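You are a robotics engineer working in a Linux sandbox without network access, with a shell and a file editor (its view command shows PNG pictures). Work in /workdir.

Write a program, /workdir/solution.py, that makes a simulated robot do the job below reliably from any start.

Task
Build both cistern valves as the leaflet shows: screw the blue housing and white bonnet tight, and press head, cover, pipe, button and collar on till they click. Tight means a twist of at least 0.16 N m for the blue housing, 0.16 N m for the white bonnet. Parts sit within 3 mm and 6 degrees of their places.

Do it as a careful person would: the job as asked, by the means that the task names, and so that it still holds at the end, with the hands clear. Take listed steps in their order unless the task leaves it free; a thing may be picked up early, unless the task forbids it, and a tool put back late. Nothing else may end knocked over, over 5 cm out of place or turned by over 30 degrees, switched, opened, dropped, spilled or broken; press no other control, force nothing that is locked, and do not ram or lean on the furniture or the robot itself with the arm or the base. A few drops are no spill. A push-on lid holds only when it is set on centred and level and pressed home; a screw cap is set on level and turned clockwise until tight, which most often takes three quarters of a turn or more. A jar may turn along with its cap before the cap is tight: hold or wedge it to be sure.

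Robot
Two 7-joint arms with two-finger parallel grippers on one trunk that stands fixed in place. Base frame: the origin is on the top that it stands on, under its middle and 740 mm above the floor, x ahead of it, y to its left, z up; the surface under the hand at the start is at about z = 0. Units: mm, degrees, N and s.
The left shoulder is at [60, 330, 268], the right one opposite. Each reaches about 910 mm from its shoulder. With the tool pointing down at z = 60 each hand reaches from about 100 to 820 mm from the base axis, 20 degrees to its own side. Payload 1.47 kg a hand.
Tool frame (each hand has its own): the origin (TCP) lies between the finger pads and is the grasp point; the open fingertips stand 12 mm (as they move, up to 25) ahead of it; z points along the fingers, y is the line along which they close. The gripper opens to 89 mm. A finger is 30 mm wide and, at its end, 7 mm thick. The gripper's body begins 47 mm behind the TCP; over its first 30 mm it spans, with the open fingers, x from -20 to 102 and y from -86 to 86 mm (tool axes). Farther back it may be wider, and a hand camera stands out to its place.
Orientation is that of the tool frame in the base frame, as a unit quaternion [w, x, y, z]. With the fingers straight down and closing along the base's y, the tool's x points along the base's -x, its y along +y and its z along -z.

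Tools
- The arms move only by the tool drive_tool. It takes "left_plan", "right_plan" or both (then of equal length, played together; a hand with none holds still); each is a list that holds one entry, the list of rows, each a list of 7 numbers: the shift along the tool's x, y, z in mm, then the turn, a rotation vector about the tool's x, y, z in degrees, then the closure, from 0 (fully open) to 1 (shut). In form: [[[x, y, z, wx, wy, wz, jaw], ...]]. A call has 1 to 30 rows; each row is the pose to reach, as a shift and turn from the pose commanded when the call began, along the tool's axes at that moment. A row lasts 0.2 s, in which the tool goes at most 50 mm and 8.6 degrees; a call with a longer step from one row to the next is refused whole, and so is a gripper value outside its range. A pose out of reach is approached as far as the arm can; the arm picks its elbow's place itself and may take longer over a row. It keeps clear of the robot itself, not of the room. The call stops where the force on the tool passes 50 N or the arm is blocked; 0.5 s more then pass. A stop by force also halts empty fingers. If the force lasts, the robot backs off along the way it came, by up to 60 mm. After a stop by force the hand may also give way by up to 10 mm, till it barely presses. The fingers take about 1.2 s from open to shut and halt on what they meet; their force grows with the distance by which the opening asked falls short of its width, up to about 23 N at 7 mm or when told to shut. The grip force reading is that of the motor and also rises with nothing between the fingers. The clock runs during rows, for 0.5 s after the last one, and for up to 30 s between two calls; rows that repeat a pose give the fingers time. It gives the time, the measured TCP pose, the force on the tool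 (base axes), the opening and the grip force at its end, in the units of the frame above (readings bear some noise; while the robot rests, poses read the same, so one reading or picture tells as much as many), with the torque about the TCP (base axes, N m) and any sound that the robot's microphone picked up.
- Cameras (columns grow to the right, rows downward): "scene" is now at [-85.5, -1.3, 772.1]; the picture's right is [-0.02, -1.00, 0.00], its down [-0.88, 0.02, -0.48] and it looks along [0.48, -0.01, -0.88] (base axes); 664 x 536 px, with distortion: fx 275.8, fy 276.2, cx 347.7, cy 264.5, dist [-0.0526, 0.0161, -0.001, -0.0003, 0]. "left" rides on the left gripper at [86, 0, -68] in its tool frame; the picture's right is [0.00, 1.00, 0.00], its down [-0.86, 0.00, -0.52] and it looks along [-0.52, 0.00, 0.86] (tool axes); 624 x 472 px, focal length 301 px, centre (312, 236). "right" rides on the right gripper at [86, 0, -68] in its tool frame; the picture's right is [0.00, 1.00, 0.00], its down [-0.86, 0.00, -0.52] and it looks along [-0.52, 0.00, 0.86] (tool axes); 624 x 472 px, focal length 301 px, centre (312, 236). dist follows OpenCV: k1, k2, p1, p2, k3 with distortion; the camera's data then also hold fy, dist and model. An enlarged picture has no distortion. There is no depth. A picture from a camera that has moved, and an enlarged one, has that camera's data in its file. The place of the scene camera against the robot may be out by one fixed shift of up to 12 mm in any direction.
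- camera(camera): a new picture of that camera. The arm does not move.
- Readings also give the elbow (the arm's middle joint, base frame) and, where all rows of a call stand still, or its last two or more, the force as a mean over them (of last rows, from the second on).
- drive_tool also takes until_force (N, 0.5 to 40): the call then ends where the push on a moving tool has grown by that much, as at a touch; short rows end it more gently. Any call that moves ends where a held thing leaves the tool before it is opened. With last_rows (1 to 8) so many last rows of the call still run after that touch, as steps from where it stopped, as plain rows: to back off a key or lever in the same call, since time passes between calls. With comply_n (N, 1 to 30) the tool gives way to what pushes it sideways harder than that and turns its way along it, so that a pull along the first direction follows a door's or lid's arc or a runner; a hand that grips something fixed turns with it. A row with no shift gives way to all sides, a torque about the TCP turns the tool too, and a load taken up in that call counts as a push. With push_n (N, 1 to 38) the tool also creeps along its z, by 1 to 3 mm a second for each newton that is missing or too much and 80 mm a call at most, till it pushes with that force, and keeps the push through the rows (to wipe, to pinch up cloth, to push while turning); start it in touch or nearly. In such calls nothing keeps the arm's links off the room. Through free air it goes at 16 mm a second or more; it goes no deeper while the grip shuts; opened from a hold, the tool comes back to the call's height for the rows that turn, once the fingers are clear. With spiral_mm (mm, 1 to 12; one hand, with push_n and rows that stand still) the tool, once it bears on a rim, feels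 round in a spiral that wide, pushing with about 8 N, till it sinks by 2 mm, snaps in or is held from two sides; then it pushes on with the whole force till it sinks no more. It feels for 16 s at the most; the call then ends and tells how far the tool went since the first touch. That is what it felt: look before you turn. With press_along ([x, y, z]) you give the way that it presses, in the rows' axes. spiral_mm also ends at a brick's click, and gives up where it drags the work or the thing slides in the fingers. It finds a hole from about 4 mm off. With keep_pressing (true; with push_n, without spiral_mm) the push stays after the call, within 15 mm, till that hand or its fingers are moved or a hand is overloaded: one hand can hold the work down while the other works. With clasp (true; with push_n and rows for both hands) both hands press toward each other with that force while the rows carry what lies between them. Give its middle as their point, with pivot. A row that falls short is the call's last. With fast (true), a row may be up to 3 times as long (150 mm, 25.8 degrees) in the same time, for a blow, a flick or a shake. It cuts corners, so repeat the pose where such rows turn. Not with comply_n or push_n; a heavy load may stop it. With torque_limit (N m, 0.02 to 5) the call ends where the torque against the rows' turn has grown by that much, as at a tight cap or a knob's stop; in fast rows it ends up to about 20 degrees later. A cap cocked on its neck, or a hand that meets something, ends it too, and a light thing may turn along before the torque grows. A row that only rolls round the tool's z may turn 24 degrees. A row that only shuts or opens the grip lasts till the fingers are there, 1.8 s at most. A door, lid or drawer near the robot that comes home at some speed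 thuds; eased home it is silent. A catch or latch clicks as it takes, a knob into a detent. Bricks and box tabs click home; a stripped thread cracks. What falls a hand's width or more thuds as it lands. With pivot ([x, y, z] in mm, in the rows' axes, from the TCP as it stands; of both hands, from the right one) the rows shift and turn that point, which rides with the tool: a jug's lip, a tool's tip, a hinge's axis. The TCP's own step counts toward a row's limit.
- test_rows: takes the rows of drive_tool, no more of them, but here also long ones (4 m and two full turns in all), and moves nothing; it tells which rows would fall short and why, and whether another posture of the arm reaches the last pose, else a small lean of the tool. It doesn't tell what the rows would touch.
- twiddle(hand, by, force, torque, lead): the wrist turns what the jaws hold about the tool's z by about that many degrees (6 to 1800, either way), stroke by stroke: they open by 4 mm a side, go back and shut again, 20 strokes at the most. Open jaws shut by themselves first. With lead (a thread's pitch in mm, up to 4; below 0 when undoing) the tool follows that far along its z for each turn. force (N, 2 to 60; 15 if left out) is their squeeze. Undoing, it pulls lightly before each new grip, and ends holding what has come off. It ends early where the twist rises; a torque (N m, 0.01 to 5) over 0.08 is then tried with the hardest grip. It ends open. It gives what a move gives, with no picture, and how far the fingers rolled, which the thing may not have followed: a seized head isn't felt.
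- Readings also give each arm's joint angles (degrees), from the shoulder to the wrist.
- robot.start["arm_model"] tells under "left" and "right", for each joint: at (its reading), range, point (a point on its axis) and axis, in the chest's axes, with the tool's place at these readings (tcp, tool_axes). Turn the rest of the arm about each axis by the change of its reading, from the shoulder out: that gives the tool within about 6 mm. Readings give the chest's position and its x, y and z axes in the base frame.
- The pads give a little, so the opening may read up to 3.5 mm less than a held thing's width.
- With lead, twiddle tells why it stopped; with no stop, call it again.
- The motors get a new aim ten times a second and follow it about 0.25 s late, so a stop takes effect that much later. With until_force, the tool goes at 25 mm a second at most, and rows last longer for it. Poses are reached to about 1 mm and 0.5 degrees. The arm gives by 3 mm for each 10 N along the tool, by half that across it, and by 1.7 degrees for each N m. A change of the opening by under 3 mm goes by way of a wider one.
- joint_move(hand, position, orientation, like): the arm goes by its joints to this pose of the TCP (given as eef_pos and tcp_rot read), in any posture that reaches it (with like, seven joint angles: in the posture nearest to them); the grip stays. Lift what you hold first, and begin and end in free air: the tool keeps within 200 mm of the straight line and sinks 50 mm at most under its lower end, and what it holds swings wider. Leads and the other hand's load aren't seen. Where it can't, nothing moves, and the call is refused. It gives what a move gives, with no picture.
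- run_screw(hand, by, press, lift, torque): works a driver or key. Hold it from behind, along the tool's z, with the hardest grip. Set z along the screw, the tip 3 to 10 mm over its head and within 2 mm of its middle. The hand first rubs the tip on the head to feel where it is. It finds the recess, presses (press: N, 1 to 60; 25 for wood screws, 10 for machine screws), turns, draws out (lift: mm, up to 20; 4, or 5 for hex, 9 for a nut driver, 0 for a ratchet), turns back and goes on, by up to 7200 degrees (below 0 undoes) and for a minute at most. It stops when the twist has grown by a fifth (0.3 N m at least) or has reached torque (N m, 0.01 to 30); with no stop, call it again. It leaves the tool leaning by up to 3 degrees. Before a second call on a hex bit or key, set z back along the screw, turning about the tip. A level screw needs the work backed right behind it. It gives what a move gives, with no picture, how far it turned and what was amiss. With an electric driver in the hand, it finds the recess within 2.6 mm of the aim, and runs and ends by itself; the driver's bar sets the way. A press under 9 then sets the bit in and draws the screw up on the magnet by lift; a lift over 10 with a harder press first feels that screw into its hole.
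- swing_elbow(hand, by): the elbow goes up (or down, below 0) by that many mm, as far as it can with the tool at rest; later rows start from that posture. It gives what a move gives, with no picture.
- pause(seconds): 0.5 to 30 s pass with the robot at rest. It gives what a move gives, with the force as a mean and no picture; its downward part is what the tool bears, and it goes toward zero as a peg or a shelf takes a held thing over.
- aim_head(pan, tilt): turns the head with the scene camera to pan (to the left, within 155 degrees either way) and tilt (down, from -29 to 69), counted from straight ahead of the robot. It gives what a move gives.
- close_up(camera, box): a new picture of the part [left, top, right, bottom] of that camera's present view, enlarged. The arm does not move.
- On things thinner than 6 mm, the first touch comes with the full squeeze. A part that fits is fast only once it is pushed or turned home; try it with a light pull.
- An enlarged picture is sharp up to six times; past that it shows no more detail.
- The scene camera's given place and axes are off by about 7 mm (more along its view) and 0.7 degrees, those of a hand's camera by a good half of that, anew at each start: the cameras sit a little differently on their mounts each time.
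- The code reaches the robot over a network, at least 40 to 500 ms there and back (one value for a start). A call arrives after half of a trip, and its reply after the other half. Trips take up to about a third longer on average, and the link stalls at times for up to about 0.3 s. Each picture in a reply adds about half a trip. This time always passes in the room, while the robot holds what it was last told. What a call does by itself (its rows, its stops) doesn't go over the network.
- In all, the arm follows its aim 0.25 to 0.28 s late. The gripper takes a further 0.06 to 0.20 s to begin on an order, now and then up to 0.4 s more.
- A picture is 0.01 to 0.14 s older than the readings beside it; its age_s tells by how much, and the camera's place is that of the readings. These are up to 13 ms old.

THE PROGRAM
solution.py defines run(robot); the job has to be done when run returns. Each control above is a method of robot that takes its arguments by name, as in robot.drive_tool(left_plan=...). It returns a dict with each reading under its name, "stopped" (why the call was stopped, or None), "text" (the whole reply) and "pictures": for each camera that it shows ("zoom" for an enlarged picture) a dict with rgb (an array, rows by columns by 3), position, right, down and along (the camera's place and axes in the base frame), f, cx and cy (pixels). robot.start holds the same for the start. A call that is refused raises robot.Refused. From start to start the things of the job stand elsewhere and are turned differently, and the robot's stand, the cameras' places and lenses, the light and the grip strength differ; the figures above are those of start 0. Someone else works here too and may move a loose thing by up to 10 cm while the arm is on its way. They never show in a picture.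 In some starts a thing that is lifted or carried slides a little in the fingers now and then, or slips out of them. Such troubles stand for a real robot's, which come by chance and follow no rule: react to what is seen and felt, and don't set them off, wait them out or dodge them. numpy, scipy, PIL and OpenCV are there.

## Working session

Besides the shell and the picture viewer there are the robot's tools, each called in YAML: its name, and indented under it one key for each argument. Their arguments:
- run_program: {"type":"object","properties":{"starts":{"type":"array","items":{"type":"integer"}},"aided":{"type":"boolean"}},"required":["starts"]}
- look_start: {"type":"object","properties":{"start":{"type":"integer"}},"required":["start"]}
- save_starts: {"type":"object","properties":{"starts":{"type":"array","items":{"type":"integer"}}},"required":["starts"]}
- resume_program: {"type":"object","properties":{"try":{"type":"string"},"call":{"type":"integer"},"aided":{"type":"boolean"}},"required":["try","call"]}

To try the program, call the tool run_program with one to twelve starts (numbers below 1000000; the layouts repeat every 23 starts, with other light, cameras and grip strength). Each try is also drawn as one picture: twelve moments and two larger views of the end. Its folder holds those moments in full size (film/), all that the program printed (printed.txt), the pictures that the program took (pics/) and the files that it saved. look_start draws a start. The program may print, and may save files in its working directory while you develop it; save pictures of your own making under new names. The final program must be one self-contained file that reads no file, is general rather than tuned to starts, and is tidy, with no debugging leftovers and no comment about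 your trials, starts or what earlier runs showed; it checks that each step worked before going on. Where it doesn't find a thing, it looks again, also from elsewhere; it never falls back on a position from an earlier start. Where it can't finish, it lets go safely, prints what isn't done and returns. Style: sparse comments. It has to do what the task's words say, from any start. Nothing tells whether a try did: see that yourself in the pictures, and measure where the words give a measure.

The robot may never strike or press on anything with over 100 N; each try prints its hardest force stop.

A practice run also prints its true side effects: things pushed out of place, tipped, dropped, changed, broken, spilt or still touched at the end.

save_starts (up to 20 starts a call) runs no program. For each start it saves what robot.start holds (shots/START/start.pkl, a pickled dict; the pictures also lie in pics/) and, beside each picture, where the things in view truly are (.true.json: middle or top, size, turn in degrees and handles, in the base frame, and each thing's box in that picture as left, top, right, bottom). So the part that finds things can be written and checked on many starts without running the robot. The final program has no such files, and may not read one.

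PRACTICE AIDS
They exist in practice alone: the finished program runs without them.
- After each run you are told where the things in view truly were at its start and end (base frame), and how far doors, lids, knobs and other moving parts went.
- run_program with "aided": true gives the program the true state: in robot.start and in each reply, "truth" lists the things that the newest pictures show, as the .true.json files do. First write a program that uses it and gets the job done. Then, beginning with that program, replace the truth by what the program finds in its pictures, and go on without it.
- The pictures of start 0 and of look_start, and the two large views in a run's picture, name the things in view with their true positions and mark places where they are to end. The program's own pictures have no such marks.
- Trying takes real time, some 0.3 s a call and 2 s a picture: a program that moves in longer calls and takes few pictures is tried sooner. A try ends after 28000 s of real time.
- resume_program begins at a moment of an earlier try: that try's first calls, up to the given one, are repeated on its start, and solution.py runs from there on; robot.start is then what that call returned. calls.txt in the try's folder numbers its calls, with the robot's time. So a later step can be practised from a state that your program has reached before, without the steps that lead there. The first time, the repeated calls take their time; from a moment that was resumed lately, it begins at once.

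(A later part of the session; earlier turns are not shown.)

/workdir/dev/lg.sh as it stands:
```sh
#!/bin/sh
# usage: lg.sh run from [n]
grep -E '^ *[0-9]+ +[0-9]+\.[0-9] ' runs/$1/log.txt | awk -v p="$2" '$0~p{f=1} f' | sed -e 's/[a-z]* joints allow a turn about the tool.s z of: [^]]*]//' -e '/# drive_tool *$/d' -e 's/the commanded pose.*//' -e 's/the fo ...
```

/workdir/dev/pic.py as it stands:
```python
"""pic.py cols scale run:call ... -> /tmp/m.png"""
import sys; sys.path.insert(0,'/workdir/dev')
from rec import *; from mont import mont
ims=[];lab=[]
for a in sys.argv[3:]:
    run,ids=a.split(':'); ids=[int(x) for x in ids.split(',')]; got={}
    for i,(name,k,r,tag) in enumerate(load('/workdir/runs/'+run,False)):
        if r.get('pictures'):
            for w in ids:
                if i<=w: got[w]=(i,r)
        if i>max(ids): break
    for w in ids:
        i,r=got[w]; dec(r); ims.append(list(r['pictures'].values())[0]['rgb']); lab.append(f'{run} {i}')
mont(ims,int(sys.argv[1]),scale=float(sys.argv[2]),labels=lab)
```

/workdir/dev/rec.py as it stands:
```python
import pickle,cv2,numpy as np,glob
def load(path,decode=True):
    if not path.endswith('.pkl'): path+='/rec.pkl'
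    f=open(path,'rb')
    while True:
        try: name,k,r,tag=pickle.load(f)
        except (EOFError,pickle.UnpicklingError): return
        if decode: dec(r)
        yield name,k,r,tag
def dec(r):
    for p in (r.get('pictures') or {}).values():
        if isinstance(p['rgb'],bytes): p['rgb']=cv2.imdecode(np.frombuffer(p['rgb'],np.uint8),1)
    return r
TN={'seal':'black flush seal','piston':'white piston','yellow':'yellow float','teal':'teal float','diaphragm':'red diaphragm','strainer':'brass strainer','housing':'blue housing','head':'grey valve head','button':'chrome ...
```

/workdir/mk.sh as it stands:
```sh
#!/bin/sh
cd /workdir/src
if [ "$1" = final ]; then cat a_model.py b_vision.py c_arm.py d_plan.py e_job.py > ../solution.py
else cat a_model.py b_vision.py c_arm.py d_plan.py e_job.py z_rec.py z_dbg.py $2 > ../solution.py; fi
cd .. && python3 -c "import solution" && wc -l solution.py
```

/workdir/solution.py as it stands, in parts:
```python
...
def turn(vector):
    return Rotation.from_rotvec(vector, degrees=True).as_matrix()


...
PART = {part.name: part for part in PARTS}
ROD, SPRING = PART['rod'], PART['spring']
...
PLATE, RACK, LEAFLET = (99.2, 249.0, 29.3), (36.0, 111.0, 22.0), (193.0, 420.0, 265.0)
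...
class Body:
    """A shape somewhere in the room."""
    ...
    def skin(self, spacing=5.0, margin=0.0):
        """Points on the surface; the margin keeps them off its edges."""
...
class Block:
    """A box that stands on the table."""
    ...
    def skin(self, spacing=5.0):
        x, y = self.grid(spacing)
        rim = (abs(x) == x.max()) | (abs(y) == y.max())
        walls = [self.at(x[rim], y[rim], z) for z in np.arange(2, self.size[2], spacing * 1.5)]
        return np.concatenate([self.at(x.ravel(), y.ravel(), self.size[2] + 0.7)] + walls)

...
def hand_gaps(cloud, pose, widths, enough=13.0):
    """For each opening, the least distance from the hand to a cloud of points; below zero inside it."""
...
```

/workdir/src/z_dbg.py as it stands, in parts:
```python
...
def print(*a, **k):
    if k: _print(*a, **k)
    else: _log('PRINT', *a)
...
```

View /tmp/m.png

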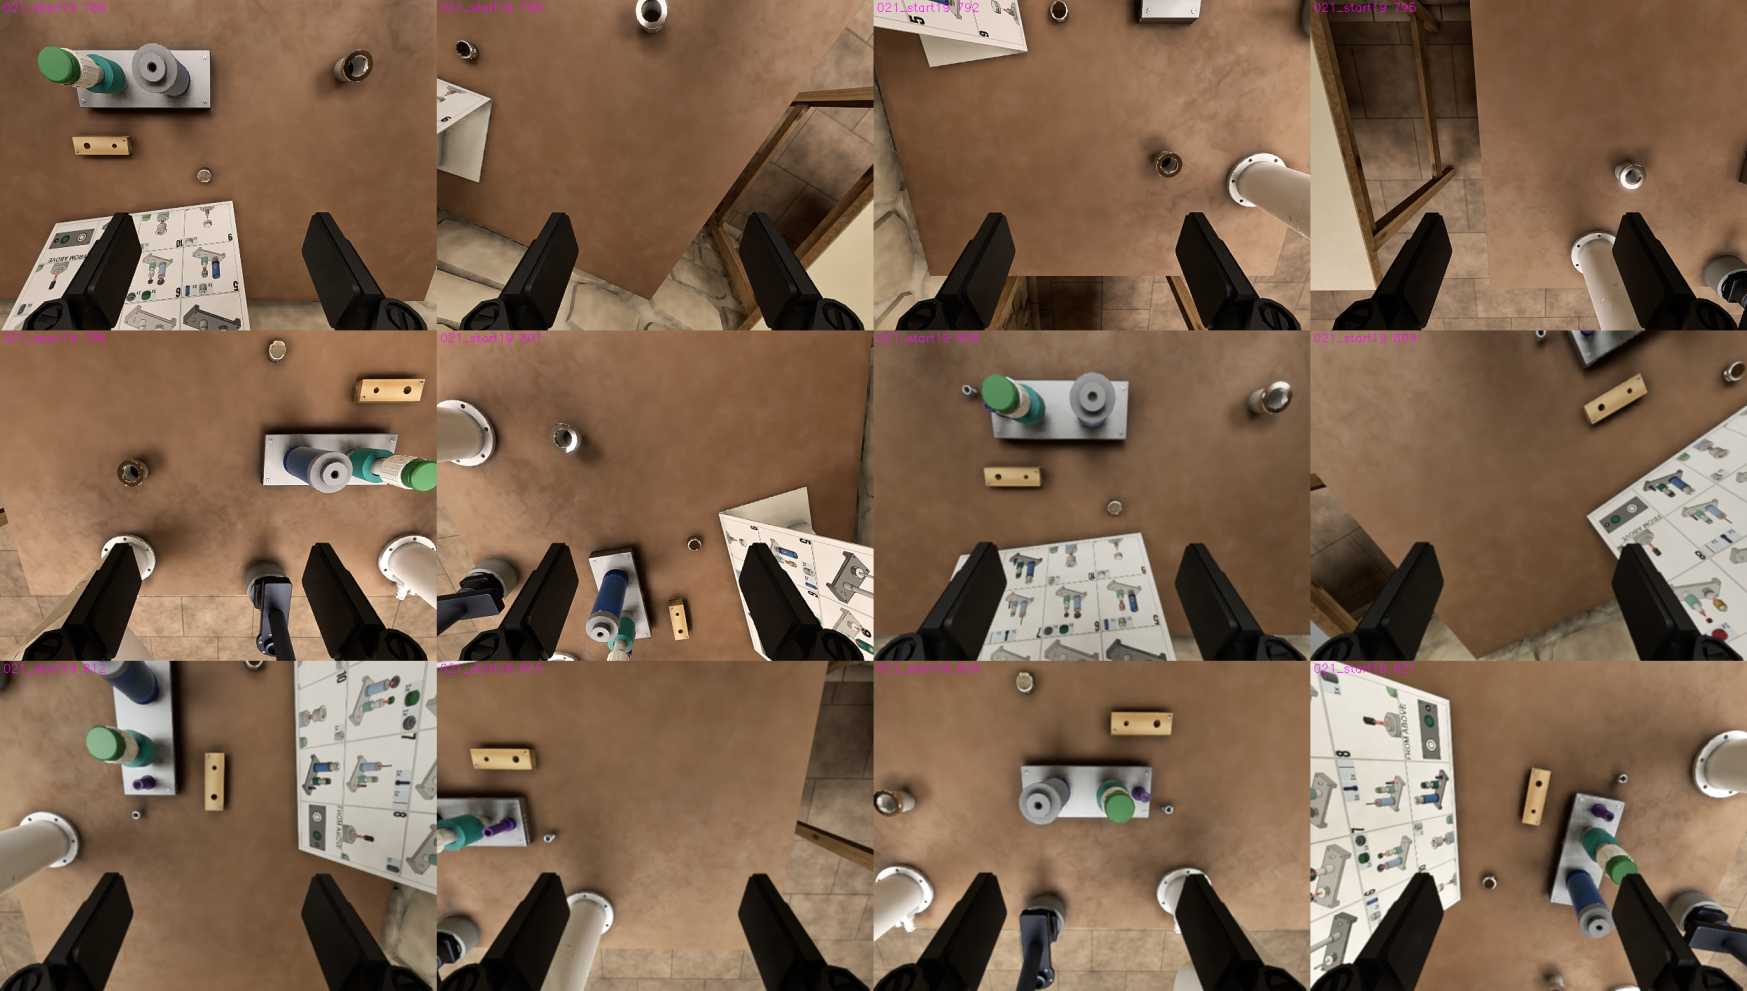

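```bash
cd /workdir; grep -E 'calibrate' runs/021_start19/log.txt | cut -c1-220; python3 dev/pic.py 3 1.0 021_start19:801,821,845,848,857,860
```

```text
  62   98.3 = calibrate [18] -> None [-1.48, -2.45, 2.2, 0.13, 0.18, -0.12] [-0.26, -0.85, 6.36, -0.22, -0.16, 0.32][294.4, -100.7, 14.6]-0.07 
  62   98.3 = calibrate [18] -> None [-1.3, -2.41, 2.35, 0.13, 0.2, -0.13] [-0.3, -0.55, 6.66, -0.28, -0.18, 0.36][294.4, -100.7, 14.6]-0.05 (4s)
```

View /tmp/m.png

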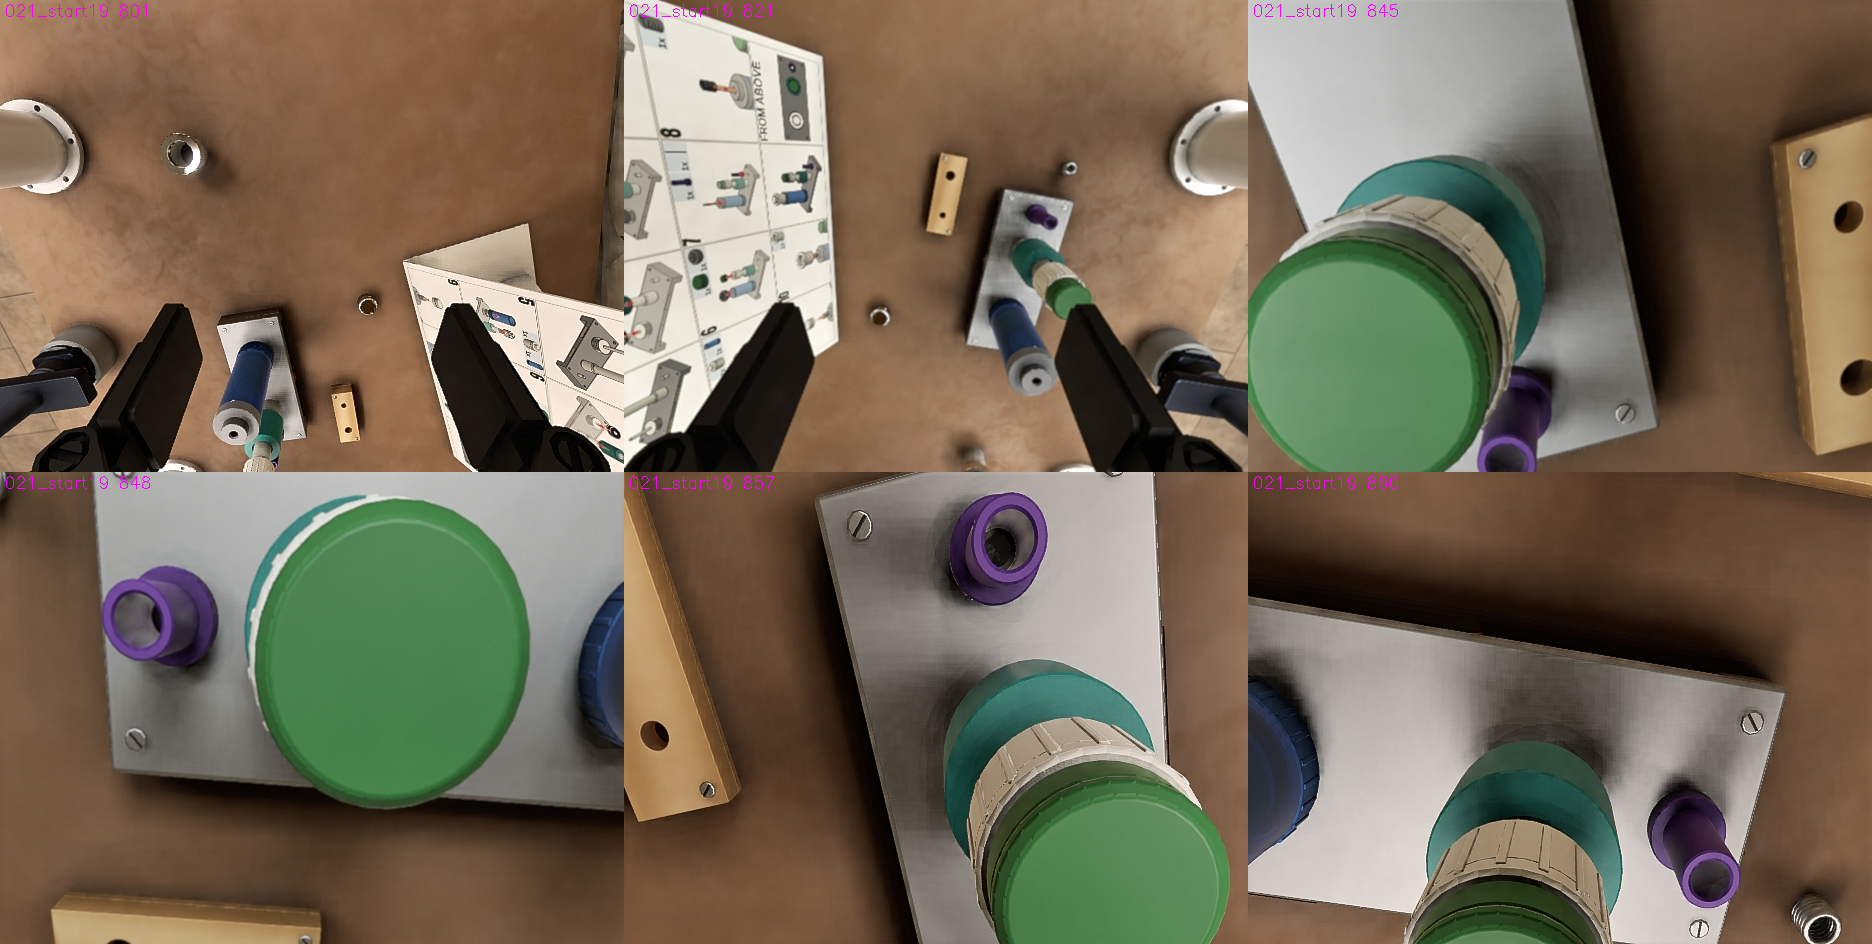

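```bash
cd /workdir; grep -E 'calibrate' runs/021_start30/log.txt | tail -1| cut -c1-220; python3 dev/pic.py 3 1.0 021_start30:408,420,428,440,446,452
```

```text
  62   80.9 = calibrate [18] -> None [-1.59, -0.31, 0.1, 0.26, 0.5, 0.12] [-0.05, -0.58, 1.78, 0.02, 0.24, 0.32][295.2, -49.7, 14.6]-0.09 (5s)
```

View /tmp/m.png

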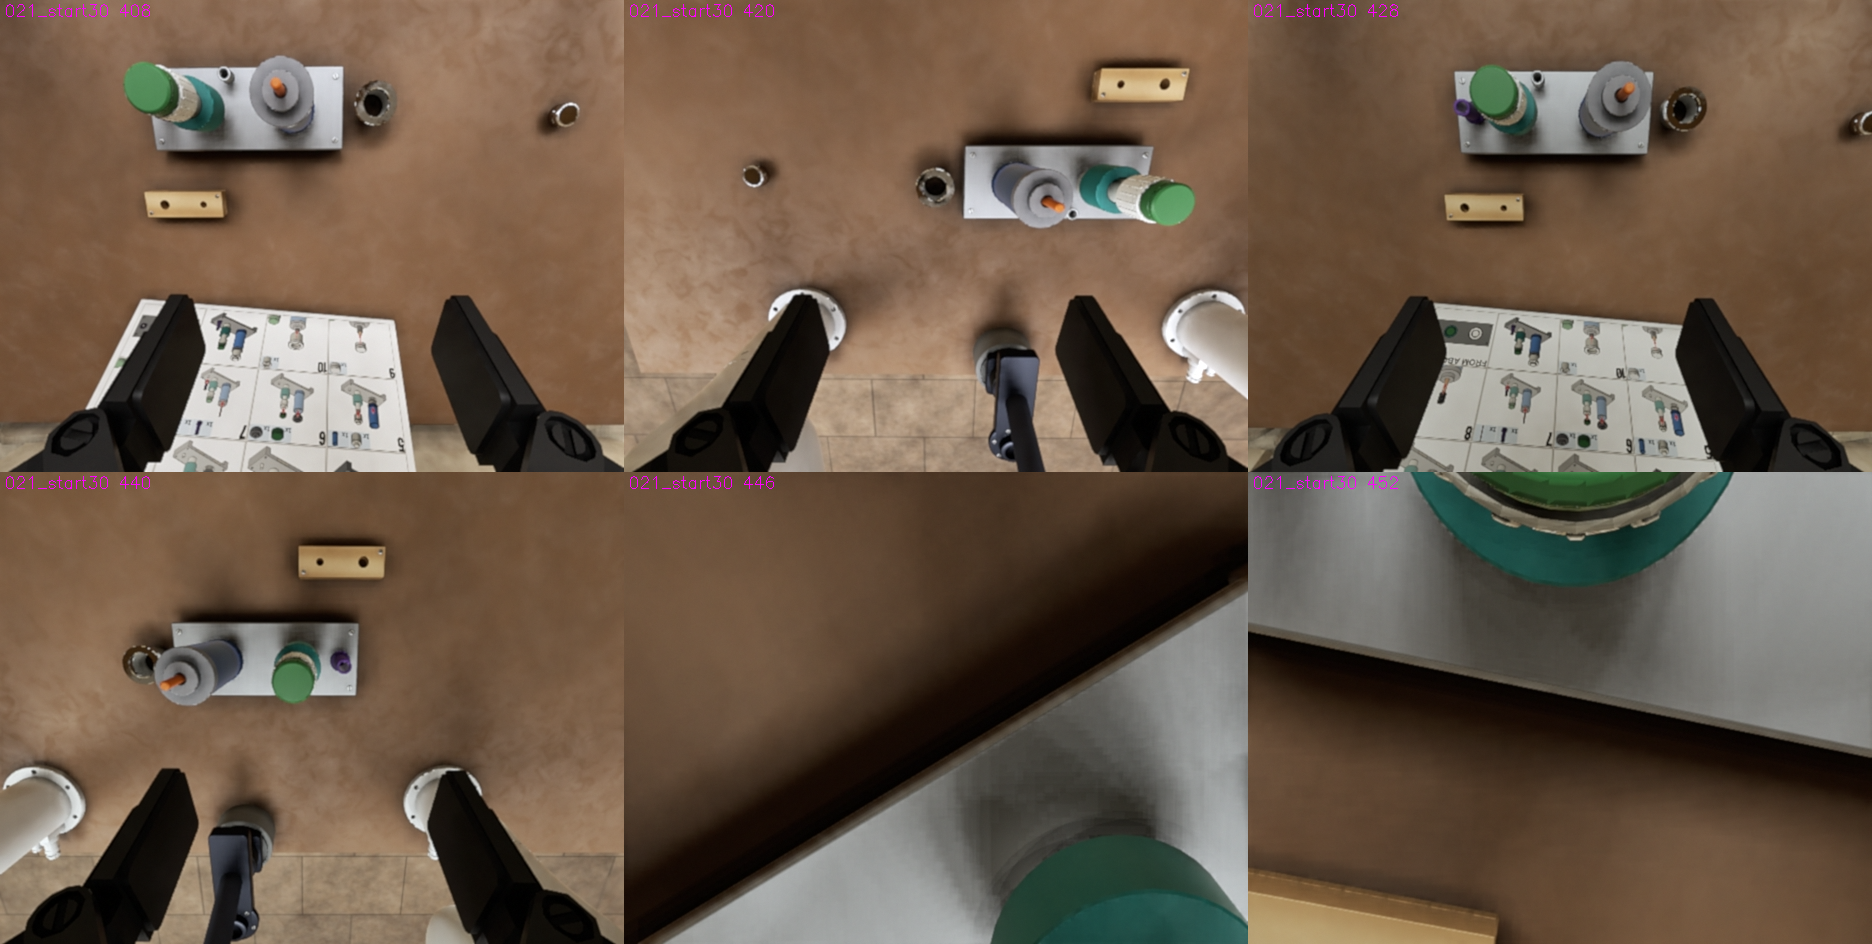

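```bash
cd /workdir; dev/lg.sh 021_start33 'DROPPED pipe' 46 250; echo; dev/lg.sh 021_start33 'DROPPED collar' 75 230 | grep -v -E 'circle|survey|find_on_post'
```

```text
 765 1415.4   DROPPED pipe 23/32 at <pipe [310.2, -185.2, 209.4] lean 0.0>
 765 1415.4  ! fit dropped
 765 1415.4 ! step dropped
 765 1415.4 PRINT Setback: dropped
 765 1415.4 > recover
 767 1418.5 > step pipe
 767 1418.5  > search pipe
 767 1418.5   > survey [6]
 807 1480.1   < survey -> [12]  (36s)
 807 1480.1   = find_on_post pipe [12] -> False  TRUE [280.0, -172.0] z[23.0, 61.0] tilt 95 
 807 1480.1   = sightings pipe [12] -> [6]  TRUE [280.0, -172.0] z[23.0, 61.0] tilt 95([298.0, -175.0, 35.0] [58.0, -37.0, 50.0] [331.0, -40.0, 20.0] [-140.0, 335.0, 50.0]) 
 807 1480.1   > examine pipe [298.0, -175.0, 35.0]
 807 1480.1    > circle right [298.0, -175.0, 35.0] 234.30 arr
 816 1494.3    < circle -> (. . .)  (8s)
 816 1494.3   < examine -> True <pipe [309.2, -177.5, 44.5] lean 95.4> TRUE [280.0, -172.0] z[23.0, 61.0] tilt 95 (10s)
 816 1494.3 > step pipe
 816 1494.3  = picking <pipe [309.2, -177.5, 44.5] lean 95.4> stand -> None refusals 0 
 818 1494.3   = placing <hold right [-56.6, 0.0, 37.8] 75.0> lie -> <move <hold right [-56.6, 0.0, 37.8] 75.0> ([388.3, -388.4, 30.2] -120.07 -20.37) open 34 c2> refusals 0 
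 818 1494.3  = picking <pipe [309.2, -177.5, 44.5] lean 95.4> lie -> <move <hold right [-56.6, 0.0, 37.8] 75.0> ([244.1, -165.0, 60.2] -10.82 -20.37) open 34 c4> refusals 0 (3s)
 818 1494.3  > pick <move <hold right [-56.6, 0.0, 37.8] 75.0> ([244.1, -165.0, 60.2] -10.82 -20.37) open 34 c4> .
 821 1503.4   = confirm <pipe [309.2, -177.5, 44.5] lean 95.4> -> <pipe [309.9, -177.9, 44.5] lean 95.4>  ag(0.81 0.62 0.83) TRUE [280.0, -172.0] z[23.0, 61.0] tilt 95 
 825 1510.1  < pick -> None <pipe [310.0, -177.3, 44.5] lean 95.4> F[0.6, 0.0, -0.5] w17.8 g27.7 (7s)
 825 1510.1  > set_down lie (([244.1, -165.0, 101.8] -10.82 -20.37) ([244.1, -165.0, 239.5] -10.82 -20.37) ([254.1, -147.7, 239.5] -10.82 -20.37) ([254.1, -147.7, 239.5] -10.82 -20.37))
 826 1510.1   = placing <hold right [-56.3, -0.0, 37.3] 74.9> lie -> <move <hold right [-56.3, -0.0, 37.3] 74.9> ([388.1, -388.7, 29.8] -120.07 -20.47) open 34 c2> refusals 0 
 826 1510.1   = lowered -> [25] [51, 72, 95, 118, 141, 164, 187, 210, 210, 210, 210, 210, 210, 186, 149, 150, 149, 149, 149, 20, 20, 20, 20, 20, 20] 
 828 1517.0   # drive_tool stopped in row 25 (right hand): the force on the tool passed its limit at 50 N (the readings are from after the stop); 
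 828 1517.0  ! set_down stopped in row 25 (right hand): the force on the tool passed its limit at 50 N (the readings are from after the stop); 
 828 1517.0 ! step stopped in row 25 (right hand): the force on the tool passed its limit at 50 N (the readings are from after the stop); 
 828 1517.0 PRINT Setback: stopped in row 25 (right hand): the force on the tool passed its limit at 50 N (the readings are from after the stop); 
 828 1517.0 > recover
 830 1520.4  > set_down stand (([379.3, -305.2, 240.8] -90.51 -21.03))
 830 1520.4   = placing <hold right [-56.3, -0.0, 37.3] 74.9> stand -> None refusals 0 
 830 1520.4  ! set_down the pipe cannot be put down from this grip
 830 1520.4  PRINT the pipe cannot be put down from this grip
 830 1520.4  > set_down lie (([379.3, -305.2, 240.8] -90.51 -21.03))
 831 1520.4   = placing <hold right [-56.3, -0.0, 37.3] 74.9> lie -> <move <hold right [-56.3, -0.0, 37.3] 74.9> ([388.1, -388.7, 29.8] -120.07 -20.47) open 34 c2> refusals 0 
 831 1520.4   = lowered -> [5] [31, 31, 20, 20, 20] 
 834 1524.1   = track <pipe [356.0, -445.1, 31.6] lean 95.0> -> None  ag(0.21 0.20 0.82) TRUE [392.0, -384.0] z[-4.0, 50.0] tilt 68 
 835 1526.1   # drive_tool stopped in row 2 (right hand): UNTIL; 
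 837 1528.9   > examine pipe [370.9, -419.7, 29.2]
 837 1528.9    > circle right [370.9, -419.7, 29.2] 234.30 arr
 847 1545.5    < circle -> (. . .)  (10s)
 847 1545.5   < examine -> True <pipe [400.7, -368.8, 14.5] lean 95.4> TRUE [386.0, -394.0] z[-8.0, 31.0] tilt 95 (12s)
 847 1545.5 > step pipe
 849 1545.5   = placing <hold right [7.4, 0.0, 43.8] -31.0> stand -> <move <hold right [7.4, 0.0, 43.8] -31.0> ([468.1, -406.0, 41.3] -120.07 -31.00) open 34 c2> refusals 0 
 849 1545.5  = picking <pipe [400.7, -368.8, 14.5] lean 95.4> stand -> <move <hold right [7.4, 0.0, 43.8] -31.0> ([379.1, -405.6, 26.8] -120.53 64.37) open 34 c2> refusals 0 

1095 1946.1   DROPPED collar 8/11 at <collar [277.7, -25.6, 234.3] lean 0.1>
1095 1946.1  ! fit dropped
1095 1946.1 ! step dropped
1095 1946.1 PRINT Setback: dropped
1095 1946.1 > recover
1097 1949.1 > step collar
1097 1949.1  > search collar
1137 2012.2   = sightings collar [12] -> [9]  TRUE [179.0, 51.0] z[0.0, 42.0] tilt 180([178.0, 53.0, 35.0] [322.0, -142.0, 5.0] [55.0, -31.0, 50.0] [328.0, -40.0, 5.0]) 
1137 2012.2   > examine collar [178.0, 53.0, 35.0]
1148 2035.7   < examine -> True <collar [178.7, 51.2, 41.2] lean 180.0> TRUE [179.0, 51.0] z[0.0, 42.0] tilt 180 (24s)
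1148 2035.7 > step collar
1148 2035.7  = picking <collar [178.7, 51.2, 41.2] lean 180.0> stand -> None refusals 0 
1151 2047.0   = placing <hold right [-9.1, 0.0, -3.5] 147.0> lie -> <move <hold right [-9.1, 0.0, -3.5] 147.0> ([453.3, -401.6, 27.6] -120.07 65.37) open 68 c2> refusals 0 
1151 2047.0  = picking <collar [178.7, 51.2, 41.2] lean 180.0> lie -> <move <hold right [-9.1, 0.0, -3.5] 147.0> ([175.9, 46.3, 33.4] 59.93 -33.00) open 68 c4> refusals 0 (10s)
1151 2047.0  > pick <move <hold right [-9.1, 0.0, -3.5] 147.0> ([175.9, 46.3, 33.4] 59.93 -33.00) open 68 c4> .
1155 2057.6   = confirm <collar [178.7, 51.2, 41.2] lean 180.0> -> <collar [179.0, 51.1, 41.2] lean 180.0>  ag(0.86 0.78 1.00) TRUE [179.0, 51.0] z[0.0, 42.0] tilt 180 
1159 2064.9  ! pick the collar has left the fingers
1159 2064.9 ! step the collar has left the fingers
1159 2064.9 PRINT Setback: the collar has left the fingers
1159 2064.9 > recover
1162 2071.1 > step collar
1162 2071.1  > search collar
1203 2139.1   = sightings collar [12] -> [9]  TRUE [180.0, 54.0] z[0.0, 42.0] tilt 180([172.0, 56.0, 20.0] [55.0, -34.0, 50.0] [325.0, -142.0, 20.0] [331.0, -37.0, 20.0]) 
1203 2139.1   > examine collar [172.0, 56.0, 20.0]
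1214 2162.8   < examine -> True <collar [179.8, 54.4, 41.2] lean 180.0> TRUE [180.0, 54.0] z[0.0, 42.0] tilt 180 (20s)
1214 2162.8 > step collar
1214 2162.8  = picking <collar [179.8, 54.4, 41.2] lean 180.0> stand -> None refusals 0 
1217 2172.9   = placing <hold right [-9.1, 0.0, -3.5] 147.0> lie -> <move <hold right [-9.1, 0.0, -3.5] 147.0> ([453.3, -401.6, 27.6] -120.07 65.37) open 68 c2> refusals 0 
1217 2172.9  = picking <collar [179.8, 54.4, 41.2] lean 180.0> lie -> <move <hold right [-9.1, 0.0, -3.5] 147.0> ([177.0, 49.5, 33.4] 59.93 -33.00) open 68 c4> refusals 0 (7s)
1217 2172.9  > pick <move <hold right [-9.1, 0.0, -3.5] 147.0> ([177.0, 49.5, 33.4] 59.93 -33.00) open 68 c4> .
1221 2183.8   = confirm <collar [179.8, 54.4, 41.2] lean 180.0> -> <collar [180.3, 54.2, 41.2] lean 180.0>  ag(0.87 0.77 1.00) TRUE [180.0, 54.0] z[0.0, 42.0] tilt 180 
1225 2191.0  ! pick the collar has left the fingers
1225 2191.0 ! step the collar has left the fingers
1225 2191.0 PRINT Setback: the collar has left the fingers
1225 2191.0 > recover
1228 2198.1 > step collar
1228 2198.1  > search collar
1269 2267.7   = sightings collar [12] -> [9]  TRUE [183.0, 59.0] z[0.0, 42.0] tilt 180([175.0, 62.0, 20.0] [325.0, -139.0, 20.0] [55.0, -34.0, 50.0] [331.0, -37.0, 20.0]) 
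1269 2267.7   > examine collar [175.0, 62.0, 20.0]
1280 2291.5   < examine -> True <collar [182.2, 58.8, 41.2] lean 180.0> TRUE [183.0, 59.0] z[0.0, 42.0] tilt 180 (18s)
1280 2291.5 > step collar
1280 2291.5  = picking <collar [182.2, 58.8, 41.2] lean 180.0> stand -> None refusals 0 
1283 2300.6   = placing <hold right [-9.1, 0.0, -3.5] 147.0> lie -> <move <hold right [-9.1, 0.0, -3.5] 147.0> ([453.3, -401.6, 27.6] -120.07 65.37) open 68 c2> refusals 0 
1283 2300.6  = picking <collar [182.2, 58.8, 41.2] lean 180.0> lie -> <move <hold right [-9.1, 0.0, -3.5] 147.0> ([179.4, 53.8, 33.4] 59.93 -33.00) open 68 c4> refusals 0 (6s)
1283 2300.6  > pick <move <hold right [-9.1, 0.0, -3.5] 147.0> ([179.4, 53.8, 33.4] 59.93 -33.00) open 68 c4> .
1287 2311.8   = confirm <collar [182.2, 58.8, 41.2] lean 180.0> -> <collar [182.6, 58.7, 41.2] lean 180.0>  ag(0.86 0.77 1.00) TRUE [183.0, 59.0] z[0.0, 42.0] tilt 180 
1291 2318.5  ! pick the collar has left the fingers
1291 2318.5 ! step the collar has left the fingers
1291 2318.5 PRINT Setback: the collar has left the fingers
1291 2318.5 > recover
1294 2324.9 > step collar
1294 2324.9  > search collar
1335 2390.5   = sightings collar [12] -> [7]  TRUE [184.0, 64.0] z[0.0, 42.0] tilt 180([178.0, 68.0, 20.0] [58.0, -34.0, 50.0] [325.0, -142.0, 20.0] [331.0, -37.0, 5.0]) 
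1335 2390.5   > examine collar [178.0, 68.0, 20.0]
1346 2413.8   < examine -> True <collar [183.6, 64.6, 41.2] lean 180.0> TRUE [184.0, 64.0] z[0.0, 42.0] tilt 180 (21s)
```

```bash
cd /workdir; dev/lg.sh 021_start18 'DROPPED button' 75 230 | grep -v -E 'circle|survey|find_on_post'; echo;  dev/lg.sh 021_start19 'DROPPED teal' 60 230 | grep -v -E 'circle|survey|find_on_post'; python3 - <<'E'
import sys; sys.path.insert(0,'/workdir/dev')
from rec import *
import numpy as np
for i,(name,k,r,tag) in enumerate(load('/workdir/runs/021_start33',False)):
    if i in (825,828,829,830): print(i,name,r.get('right_eef_pos'),r.get('right_contact_force'),r.get('right_torque'),r.get('right_joint angles'),r.get('right_elbow'), r['text'][:400])
    if i==828: print(np.round(k['right_plan'][0],1))
    if i==821: print([(t['name'],t['centre']) for t in r['truth']])
    if i>830: break
E
```

```text
 928 1255.2   DROPPED button 3/16 at <button [466.4, 30.3, 21.8] lean 0.1>
 928 1255.2  ! fit dropped
 928 1255.2 ! step dropped
 928 1255.2 PRINT Setback: dropped
 928 1255.2 > recover
 931 1259.3 > step button
 931 1259.3  > search button
 933 1268.6    = straighten -> None  (4s)
 972 1316.2   = sightings button [12] -> [8]  TRUE [504.0, 23.0] z[0.0, 18.0] tilt 0([325.0, -40.0, 5.0] [505.0, 23.0, 5.0] [331.0, 62.0, 5.0] [316.0, -100.0, 20.0]) 
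 972 1316.2   > examine button [325.0, -40.0, 5.0]
 981 1327.4   < examine -> True <button [347.2, -55.7, 20.1] lean 100.9> TRUE [504.0, 23.0] z[0.0, 18.0] tilt 0 (8s)
 981 1327.4 > step button
 981 1327.4  = picking <button [347.2, -55.7, 20.1] lean 100.9> stand -> None refusals 0 
 981 1327.4  = picking <button [347.2, -55.7, 20.1] lean 100.9> lie -> None refusals 0 
 981 1327.4  > drag <button [347.2, -55.7, 20.1] lean 100.9>
 981 1327.4   = dragging <button [347.2, -55.7, 20.1] lean 100.9> -> None  
 981 1327.4  < drag -> False  
 981 1327.4 ! step no grip on the button was found
 981 1327.4 PRINT Setback: no grip on the button was found
 981 1327.4 > recover
 981 1327.4 > step button
 981 1327.4  > search button
1022 1384.4   = sightings button [12] -> [9]  TRUE [504.0, 23.0] z[0.0, 18.0] tilt 0([325.0, -43.0, 5.0] [505.0, 23.0, 5.0] [331.0, 59.0, 5.0] [316.0, -100.0, 20.0]) 
1022 1384.4   > examine button [325.0, -43.0, 5.0]
1043 1419.2   < examine -> True <button [345.3, -40.1, 12.6] lean 87.1> TRUE [504.0, 23.0] z[0.0, 18.0] tilt 0 (25s)
1043 1419.2 > step button
1043 1419.2  = picking <button [345.3, -40.1, 12.6] lean 87.1> stand -> None refusals 0 
1043 1419.2  = picking <button [345.3, -40.1, 12.6] lean 87.1> lie -> None refusals 0 
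1043 1419.2  > drag <button [345.3, -40.1, 12.6] lean 87.1>
1043 1419.2   = dragging <button [345.3, -40.1, 12.6] lean 87.1> -> None  
1043 1419.2  < drag -> False  
1043 1419.2 ! step no grip on the button was found
1043 1419.2 PRINT Setback: no grip on the button was found
1043 1419.2 > recover
1043 1419.2 > step button
1043 1419.2  > search button
1082 1471.8   = sightings button [12] -> [10]  TRUE [504.0, 23.0] z[0.0, 18.0] tilt 0([505.0, 23.0, 5.0] [325.0, -40.0, 5.0] [331.0, 68.0, 5.0] [316.0, -100.0, 20.0]) 
1082 1471.8   > examine button [505.0, 23.0, 5.0]
1093 1489.9   < examine -> True <button [504.7, 23.1, 0.0] lean 0.0> TRUE [504.0, 23.0] z[0.0, 18.0] tilt 0 (12s)
1093 1489.9 > step button
1095 1489.9   = placing <hold left [0.0, 0.0, 27.4] 0.0> post -> <move <hold left [0.0, 0.0, 27.4] 0.0> ([295.2, 59.6, 220.4] 60.06 0.00) open 46 c2> refusals 0 
1095 1489.9  = picking <button [504.7, 23.1, 0.0] lean 0.0> post -> <move <hold left [0.0, 0.0, 27.4] 0.0> ([504.7, 23.1, 27.4] 80.06 0.00) open 46 c2> refusals 0 
1095 1489.9  > pick <move <hold left [0.0, 0.0, 27.4] 0.0> ([504.7, 23.1, 27.4] 80.06 0.00) open 46 c2> .
1098 1498.9   = confirm <button [504.7, 23.1, 0.0] lean 0.0> -> <button [503.5, 23.4, 0.0] lean 0.0>  ag(0.88 0.19 1.00) TRUE [504.0, 23.0] z[0.0, 18.0] tilt 0 
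1102 1503.2  < pick -> None <button [503.9, 23.3, 0.0] lean 0.1> F[0.2, -0.3, 0.4] w29.5 g20.2 (6s)
1102 1503.2  > fit (([504.7, 23.1, 62.4] 80.06 0.00) ([504.7, 23.1, 254.4] 80.06 0.00))
1103 1503.2   = placing <hold left [0.1, 0.0, 28.0] -0.1> post -> <move <hold left [0.1, 0.0, 28.0] -0.1> ([295.2, 59.6, 221.0] 60.06 -0.09) open 46 c2> refusals 0 
1103 1503.2   = lowered -> [12] [17, 22, 23, 107, 143, 167, 203, 215, 227, 227, 227, 222] 
1106 1507.1   = track <button [297.8, 59.4, 222.4] lean 0.3> -> None  ag(0.56 0.32 1.00) TRUE [298.0, 60.0] z[223.0, 241.0] tilt 0 
1110 1511.2   = lower 193.00 -> None <button [296.0, 59.5, 193.5] lean 0.4> F[-0.2, 0.4, 3.2] w29.5 g20.0 
1111 1512.6     # drive_tool heard: snap
1111 1512.6    = press 9 -> None <button [295.8, 59.3, 192.2] lean 0.3> F[-3.0, -0.5, 9.5] w29.5 g20.6 
1111 1512.6   = click -> None <button [295.8, 59.3, 192.2] lean 0.3> F[-3.0, -0.5, 9.5] w29.5 g20.6 
1114 1515.4 > step collar
1117 1516.6   = placing <hold left [0.0, 0.0, 46.5] 0.0> post -> <move <hold left [0.0, 0.0, 46.5] 0.0> ([295.2, 59.6, 206.5] 60.06 0.00) open 68 c2> refusals 0 
1117 1516.6  = picking <collar [459.0, 276.4, 0.0] lean 0.0> post -> <move <hold left [0.0, 0.0, 46.5] 0.0> ([459.0, 276.4, 46.5] 100.06 0.00) open 68 c2> refusals 0 
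1117 1516.6  > pick <move <hold left [0.0, 0.0, 46.5] 0.0> ([459.0, 276.4, 46.5] 100.06 0.00) open 68 c2> .

 167  283.8   DROPPED teal float 8/14 at <teal float [342.5, -198.5, 137.4] lean 0.0>
 167  283.8  ! fit dropped
 167  283.8 ! step dropped
 167  283.8 PRINT Setback: dropped
 167  283.8 > recover
 169  286.7 > step teal float
 169  286.7  > search teal float
 209  351.4   = sightings teal float [12] -> [10]  TRUE [373.0, -199.0] z[-6.0, 74.0] tilt 48([367.0, -199.0, 35.0] [31.0, 11.0, 50.0] [-140.0, 260.0, 35.0] [136.0, 245.0, 50.0]) 
 209  351.4   > examine teal float [367.0, -199.0, 35.0]
 218  365.9   < examine -> True <teal float [356.2, -198.6, 19.3] lean 48.8> TRUE [373.0, -199.0] z[-6.0, 74.0] tilt 48 (12s)
 218  365.9 > step teal float
 220  365.9   = placing <hold right [-16.8, 0.0, 24.7] 49.0> stand -> <move <hold right [-16.8, 0.0, 24.7] 49.0> ([486.2, -426.6, 28.9] -120.05 49.00) open 70 c2> refusals 0 
 220  365.9  = picking <teal float [356.2, -198.6, 19.3] lean 48.8> stand -> <move <hold right [-16.8, 0.0, 24.7] 49.0> ([372.8, -199.8, 44.1] -183.98 0.17) open 70 c2> refusals 0 (3s)
 220  365.9  > pick <move <hold right [-16.8, 0.0, 24.7] 49.0> ([372.8, -199.8, 44.1] -183.98 0.17) open 70 c2> .
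 224  378.7   = confirm <teal float [356.2, -198.6, 19.3] lean 48.8> -> <teal float [355.5, -198.3, 19.3] lean 48.8>  ag(0.90 0.83 1.00) TRUE [373.0, -199.0] z[-6.0, 74.0] tilt 48 
 229  387.5   # drive_tool stopped in row 3 (right hand): UNTIL; 
 229  387.5  ! pick the teal float caught on the plate
 229  387.5 ! step the teal float caught on the plate
 229  387.5 PRINT Setback: the teal float caught on the plate
 229  387.5 > recover
 231  390.8  > set_down stand (([375.6, -199.6, 214.2] -183.78 -0.11))
 232  390.8   = placing <hold right [-17.3, 0.0, 24.5] 49.1> stand -> <move <hold right [-17.3, 0.0, 24.5] 49.1> ([486.4, -426.2, 29.1] -120.05 49.06) open 70 c2> refusals 0 
 232  390.8   = lowered -> [13] [96, 97, 96, 59, 47, 47, 23, 23, 24, 25, 26, 27, 20] 
 235  395.9   = track <teal float [491.2, -420.2, 19.4] lean 0.1> -> None  ag(0.80 0.83 0.98) TRUE [491.0, -419.0] z[19.0, 66.0] tilt 1 
 236  399.4   # drive_tool stopped in row 8 (right hand): UNTIL; 
 238  402.2   > examine teal float [490.5, -419.6, 22.4]
 248  417.6   < examine -> True <teal float [490.2, -419.5, 0.0] lean 0.0> TRUE [491.0, -419.0] z[0.0, 45.0] tilt 0 (12s)
 248  417.6 > step teal float
 250  417.6   = placing <hold right [0.0, 0.0, 44.2] 0.0> post -> <move <hold right [0.0, 0.0, 44.2] 0.0> ([294.4, -145.7, 104.2] -70.05 0.00) open 70 c2> refusals 0 
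 250  417.6  = picking <teal float [490.2, -419.5, 0.0] lean 0.0> post -> <move <hold right [0.0, 0.0, 44.2] 0.0> ([490.2, -419.5, 44.2] -120.05 0.00) open 70 c2> refusals 0 
 250  417.6  > pick <move <hold right [0.0, 0.0, 44.2] 0.0> ([490.2, -419.5, 44.2] -120.05 0.00) open 70 c2> .
 253  427.3   = confirm <teal float [490.2, -419.5, 0.0] lean 0.0> -> <teal float [490.4, -419.5, 0.0] lean 0.0>  ag(0.86 0.69 1.00) TRUE [491.0, -419.0] z[0.0, 45.0] tilt 0 
 257  434.4  < pick -> None <teal float [490.6, -419.6, 0.0] lean 0.0> F[0.5, 0.8, 1.4] w51.9 g26.5 (10s)
 257  434.4  > fit (([490.2, -419.5, 84.6] -120.05 0.00) ([490.2, -419.5, 213.6] -120.05 0.00))
 258  434.4   = placing <hold right [-0.0, -0.0, 44.4] 0.0> post -> <move <hold right [-0.0, -0.0, 44.4] 0.0> ([294.4, -145.7, 104.4] -70.05 0.00) open 70 c2> refusals 0 
 258  434.4   = lowered -> [19] [20, 26, 26, 26, 26, 37, 37, 37, 37, 37, 37, 109, 109, 133, 169, 169, 169, 169, 165] 
 261  440.4   = track <teal float [293.5, -145.4, 162.7] lean 0.2> -> None  ag(0.77 0.77 0.95) TRUE [294.0, -145.0] z[163.0, 208.0] tilt 0 
 263  447.3   = lower 60.00 -> None <teal float [294.7, -145.7, 60.5] lean 0.5> F[0.1, -0.3, -1.0] w51.9 g27.7 (3s)
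 266  450.2 > step strainer
 268  450.2   = placing <hold right [5.2, 0.0, 49.7] -12.0> post -> <move <hold right [5.2, 0.0, 49.7] -12.0> ([292.6, -140.8, 174.7] -70.05 -12.00) open 28 c2> refusals 0 
 268  450.2  = picking <strainer [164.6, -167.4, 0.0] lean 0.0> post -> <move <hold right [5.2, 0.0, 49.7] -12.0> ([166.4, -162.5, 49.7] -110.05 -12.00) open 28 c4> refusals 0 
 268  450.2  > pick <move <hold right [5.2, 0.0, 49.7] -12.0> ([166.4, -162.5, 49.7] -110.05 -12.00) open 28 c4> .
 271  455.0   = confirm <strainer [164.6, -167.4, 0.0] lean 0.0> -> <strainer [164.9, -167.0, 0.0] lean 0.0>  ag(0.90 0.49 1.00) TRUE [165.0, -167.0] z[0.0, 34.0] tilt 0 
 275  462.1  < pick -> None <strainer [165.4, -167.2, 0.0] lean 0.4> F[0.6, 0.5, 0.5] w11.8 g28.5 (7s)
 275  462.1  > fit (([166.4, -162.5, 84.7] -110.05 -12.00) ([166.4, -162.5, 219.1] -110.05 -12.00) ([192.4, -147.5, 219.1] -110.05 -12.00) ([192.4, -147.5, 219.1] -110.05 -12.00))
 276  462.1   = placing <hold right [5.4, -0.0, 50.3] -12.0> post -> <move <hold right [5.4, -0.0, 50.3] -12.0> ([292.6, -140.8, 175.3] -70.05 -12.05) open 28 c2> refusals 0 
 276  462.1   = lowered -> [11] [17, 37, 73, 85, 121, 133, 133, 169, 169, 169, 165] 
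 279  466.0   = track <strainer [294.8, -146.5, 165.0] lean 0.1> -> None  ag(0.43 0.30 1.00) TRUE [294.0, -146.0] z[165.0, 199.0] tilt 1 
 281  470.1    # drive_tool stopped in row 6 (right hand): UNTIL; 
 281  470.1   = lower 125.00 -> None <strainer [295.6, -145.3, 125.2] lean 0.4> F[0.7, -0.2, 1.3] w11.8 g28.1 
 284  472.6 > step piston
[('black flush seal', [294.0, -40.0, 51.0]), ('white piston', [295.0, -40.0, 99.0]), ('yellow float', [295.0, -40.0, 76.0]), ('orange push rod', [420.0, -172.0, 59.0]), ('button spring', [265.0, 221.0, 11.0]), ('teal float', [296.0, -145.0, 83.0]), ('brass strainer', [295.0, -145.0, 142.0]), ('red diaphragm', [294.0, -145.0, 150.0]), ('blue housing', [295.0, -40.0, 89.0]), ('grey valve head', [295.0, -40.0, 155.0]), ('chrome push button', [304.0, 43.0, 9.0]), ('button collar', [201.0, 22.0, 21.0]), ('white bonnet', [295.0, -145.0, 156.0]), ('green cover', [295.0, -145.0, 178.0]), ('purple refill pipe', [280.0, -172.0, 42.0]), ('leaflet', [671.0, -207.0, 133.0])]
825 drive_tool [245.3, -165.3, 59.8] [0.6, 0.0, -0.5] [0.03, 0.01, 0.01] [86.1, -37.4, -44.3, 175.7, -70.2, 45.3, -66.2] [84.9, -479.1, 521.4] time_s: 1510.1
left_eef_pos: [304.7, 622.4, 339.4]
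left_tcp_rot: [0.002, 0.996, -0.085, 0.001]
left_contact_force: [-0.2, -0.2, 0.8]
left_mean force: [-0.02, -0.14, -0.07]
left_torque: [0.02, 0.02, 0.0]
left_gripper_width: 88.4
left_grip_force: 0.1
left_joint angles: [-60.9, -19.1, 8.9, 117.6, 3.1, 81.4, -62.8]
left_elbow: [44.1, 284.7, 564.2]
right_eef_pos: [245.3, -165.3, 59.8]
right_tcp_rot: [0
828 drive_tool [379.9, -306.6, 70.1] [-0.7, -1.1, 4.0] [-0.05, 0.03, 0.02] [74.6, -11.0, -60.6, 152.1, -41.8, 48.3, -41.8] [96.5, -371.3, 562.2] time_s: 1517.0
left_eef_pos: [304.6, 622.5, 339.4]
left_tcp_rot: [0.002, 0.996, -0.085, 0.001]
left_contact_force: [0.0, 0.1, -0.2]
left_torque: [-0.01, 0.0, 0.02]
left_gripper_width: 88.4
left_grip_force: 0.1
left_joint angles: [-60.9, -19.0, 8.8, 117.6, 3.1, 81.4, -62.8]
left_elbow: [44.1, 284.7, 564.2]
right_eef_pos: [379.9, -306.6, 70.1]
right_tcp_rot: [0.128, 0.699, 0.691, -0.132]
right_conta
[[-7.300e+00  0.000e+00 -1.970e+01  1.000e-01  1.000e-01  1.000e-01
   1.000e+00]
 [-1.470e+01  0.000e+00 -3.940e+01  1.000e-01  1.000e-01  3.000e-01
   1.000e+00]
 [-2.270e+01  0.000e+00 -6.090e+01  1.000e-01  1.000e-01  3.000e-01
   1.000e+00]
 [-3.080e+01  0.000e+00 -8.240e+01  1.000e-01  1.000e-01  3.000e-01
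   1.000e+00]
 [-3.880e+01  1.000e-01 -1.039e+02  1.000e-01  1.000e-01  3.000e-01
   1.000e+00]
 [-4.680e+01  1.000e-01 -1.254e+02  1.000e-01  1.000e-01  3.000e-01
   1.000e+00]
 [-5.480e+01  1.000e-01 -1.469e+02  1.000e-01  1.000e-01  3.000e-01
   1.000e+00]
 [-6.290e+01  1.000e-01 -1.684e+02  1.000e-01  1.000e-01  3.000e-01
   1.000e+00]
 [-6.910e+01  1.890e+01 -1.660e+02  1.000e-01  1.000e-01  3.000e-01
   1.000e+00]
 [-8.390e+01  1.210e+01 -1.605e+02  2.700e+00  1.000e-01  7.100e+00
   1.000e+00]
 [-9.850e+01  4.100e+00 -1.550e+02  5.200e+00  1.000e-01  1.390e+01
   1.000e+00]
 [-1.127e+02 -5.000e+00 -1.497e+02  7.800e+00  1.000e-01  2.080e+01
   1.000e+00]
 [-1.266e+02 -1.530e+01 -1.445e+02  1.030e+01  1.000e-01  2.760e+01
   1.000e+00]
 [-1.316e+02 -2.660e+01 -1.170e+02  1.290e+01  1.000e-01  3.440e+01
   1.000e+00]
 [-1.318e+02 -3.910e+01 -7.840e+01  1.540e+01  0.000e+00  4.120e+01
   1.000e+00]
 [-1.441e+02 -5.260e+01 -7.380e+01  1.790e+01  0.000e+00  4.810e+01
   1.000e+00]
 [-1.556e+02 -6.720e+01 -6.950e+01  2.050e+01  0.000e+00  5.490e+01
   1.000e+00]
 [-1.664e+02 -8.270e+01 -6.550e+01  2.300e+01  0.000e+00  6.170e+01
   1.000e+00]
 [-1.764e+02 -9.920e+01 -6.170e+01  2.560e+01  0.000e+00  6.850e+01
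   1.000e+00]
 [-1.674e+02 -1.034e+02 -3.050e+01  2.620e+01  0.000e+00  7.020e+01
   1.000e+00]
 [-1.584e+02 -1.078e+02  7.000e-01  2.690e+01  0.000e+00  7.200e+01
   1.000e+00]
 [-1.493e+02 -1.122e+02  3.180e+01  2.750e+01  0.000e+00  7.370e+01
   1.000e+00]
 [-1.402e+02 -1.166e+02  6.290e+01  2.810e+01  0.000e+00  7.540e+01
   1.000e+00]
 [-1.483e+02 -1.348e+02  6.600e+01  3.070e+01 -0.000e+00  8.220e+01
   1.000e+00]
 [-1.554e+02 -1.537e+02  6.860e+01  3.320e+01 -0.000e+00  8.900e+01
   1.000e+00]
 [-1.613e+02 -1.734e+02  7.080e+01  3.580e+01 -0.000e+00  9.580e+01
   1.000e+00]
 [-1.662e+02 -1.937e+02  7.260e+01  3.830e+01 -0.000e+00  1.026e+02
   1.000e+00]]
829 drive_tool [379.9, -305.3, 69.9] [0.5, -0.6, 0.6] [-0.05, 0.02, -0.02] [74.4, -11.4, -60.4, 152.2, -42.1, 48.2, -41.7] [96.2, -374.8, 561.6] time_s: 1518.5
left_eef_pos: [304.6, 622.4, 339.4]
left_tcp_rot: [0.002, 0.996, -0.085, 0.001]
left_contact_force: [-0.7, 0.3, -0.7]
left_mean force: [0.06, -0.21, -0.1]
left_torque: [-0.03, -0.03, 0.03]
left_gripper_width: 88.4
left_grip_force: 0.0
left_joint angles: [-60.8, -19.1, 8.8, 117.6, 3.1, 81.4, -62.8]
left_elbow: [44.1, 284.7, 564.2]
right_eef_pos: [379.9, -305.3, 69.9]
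right_tcp_rot: [
830 drive_tool [379.3, -305.2, 240.8] [0.4, 0.2, -0.9] [-0.03, 0.01, 0.01] [67.4, -34.5, -40.4, 137.8, -38.5, 85.6, -46.2] [41.7, -465.2, 530.8] time_s: 1520.4
left_eef_pos: [304.7, 622.4, 339.3]
left_tcp_rot: [0.002, 0.996, -0.085, 0.001]
left_contact_force: [-0.4, -0.3, 0.1]
left_torque: [0.01, 0.02, 0.03]
left_gripper_width: 88.4
left_grip_force: 0.1
left_joint angles: [-60.8, -19.0, 8.8, 117.6, 3.1, 81.4, -62.8]
left_elbow: [44.1, 284.7, 564.2]
right_eef_pos: [379.3, -305.2, 240.8]
right_tcp_rot: [0.128, 0.698, 0.692, -0.13]
right_cont
```

```bash
cd /workdir; ./mk.sh; grep calibrate runs/021_start33/log.txt | tail -1 | cut -c1-200; python3 - <<'E'
import sys; sys.path.insert(0,'/workdir/dev')
from rec import *
import numpy as np
from solution import *
for i,(name,k,r,tag) in enumerate(load('/workdir/runs/021_start33',False)):
    if i==825: p0=np.array(r['right_eef_pos']); w,x,y,z=r['right_tcp_rot']; R0=Rotation.from_quat([x,y,z,w]).as_matrix()
    if i==828: rows=np.array(k['right_plan'][0]); print(r['text'][-900:]); break
things={'rod':Body(ROD,(420,-172,6)),'rack':Block(RACK,(420,-200),0),'plate':Block(PLATE,(295,-100),0),'cover':Body(PART['cover'],(295,-145,169)),'bonnet':Body(PART['bonnet'],(295,-145,133)),'teal':Body(PART['teal float'],(295,-145,60))}
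for j,row in enumerate(rows):
    p=p0+R0@row[:3]; R=R0@turn(row[3:6])
    print(j+1,p.round(0),{n:round(next(hand_gaps(t.skin(3.0),(p,R),[18],60))) for n,t in things.items()}, (p+R@[92,0,-80]).round())
E
```

```text
1934 solution.py
  62  102.1 = calibrate [18] -> None [-0.76, -1.54, 0.62, -0.18, -0.22, -0.52] [0.15, 0.47, -0.38, 0.02, -0.29, 0.31][294.6, -100.1, 14.6]-0.07 
```

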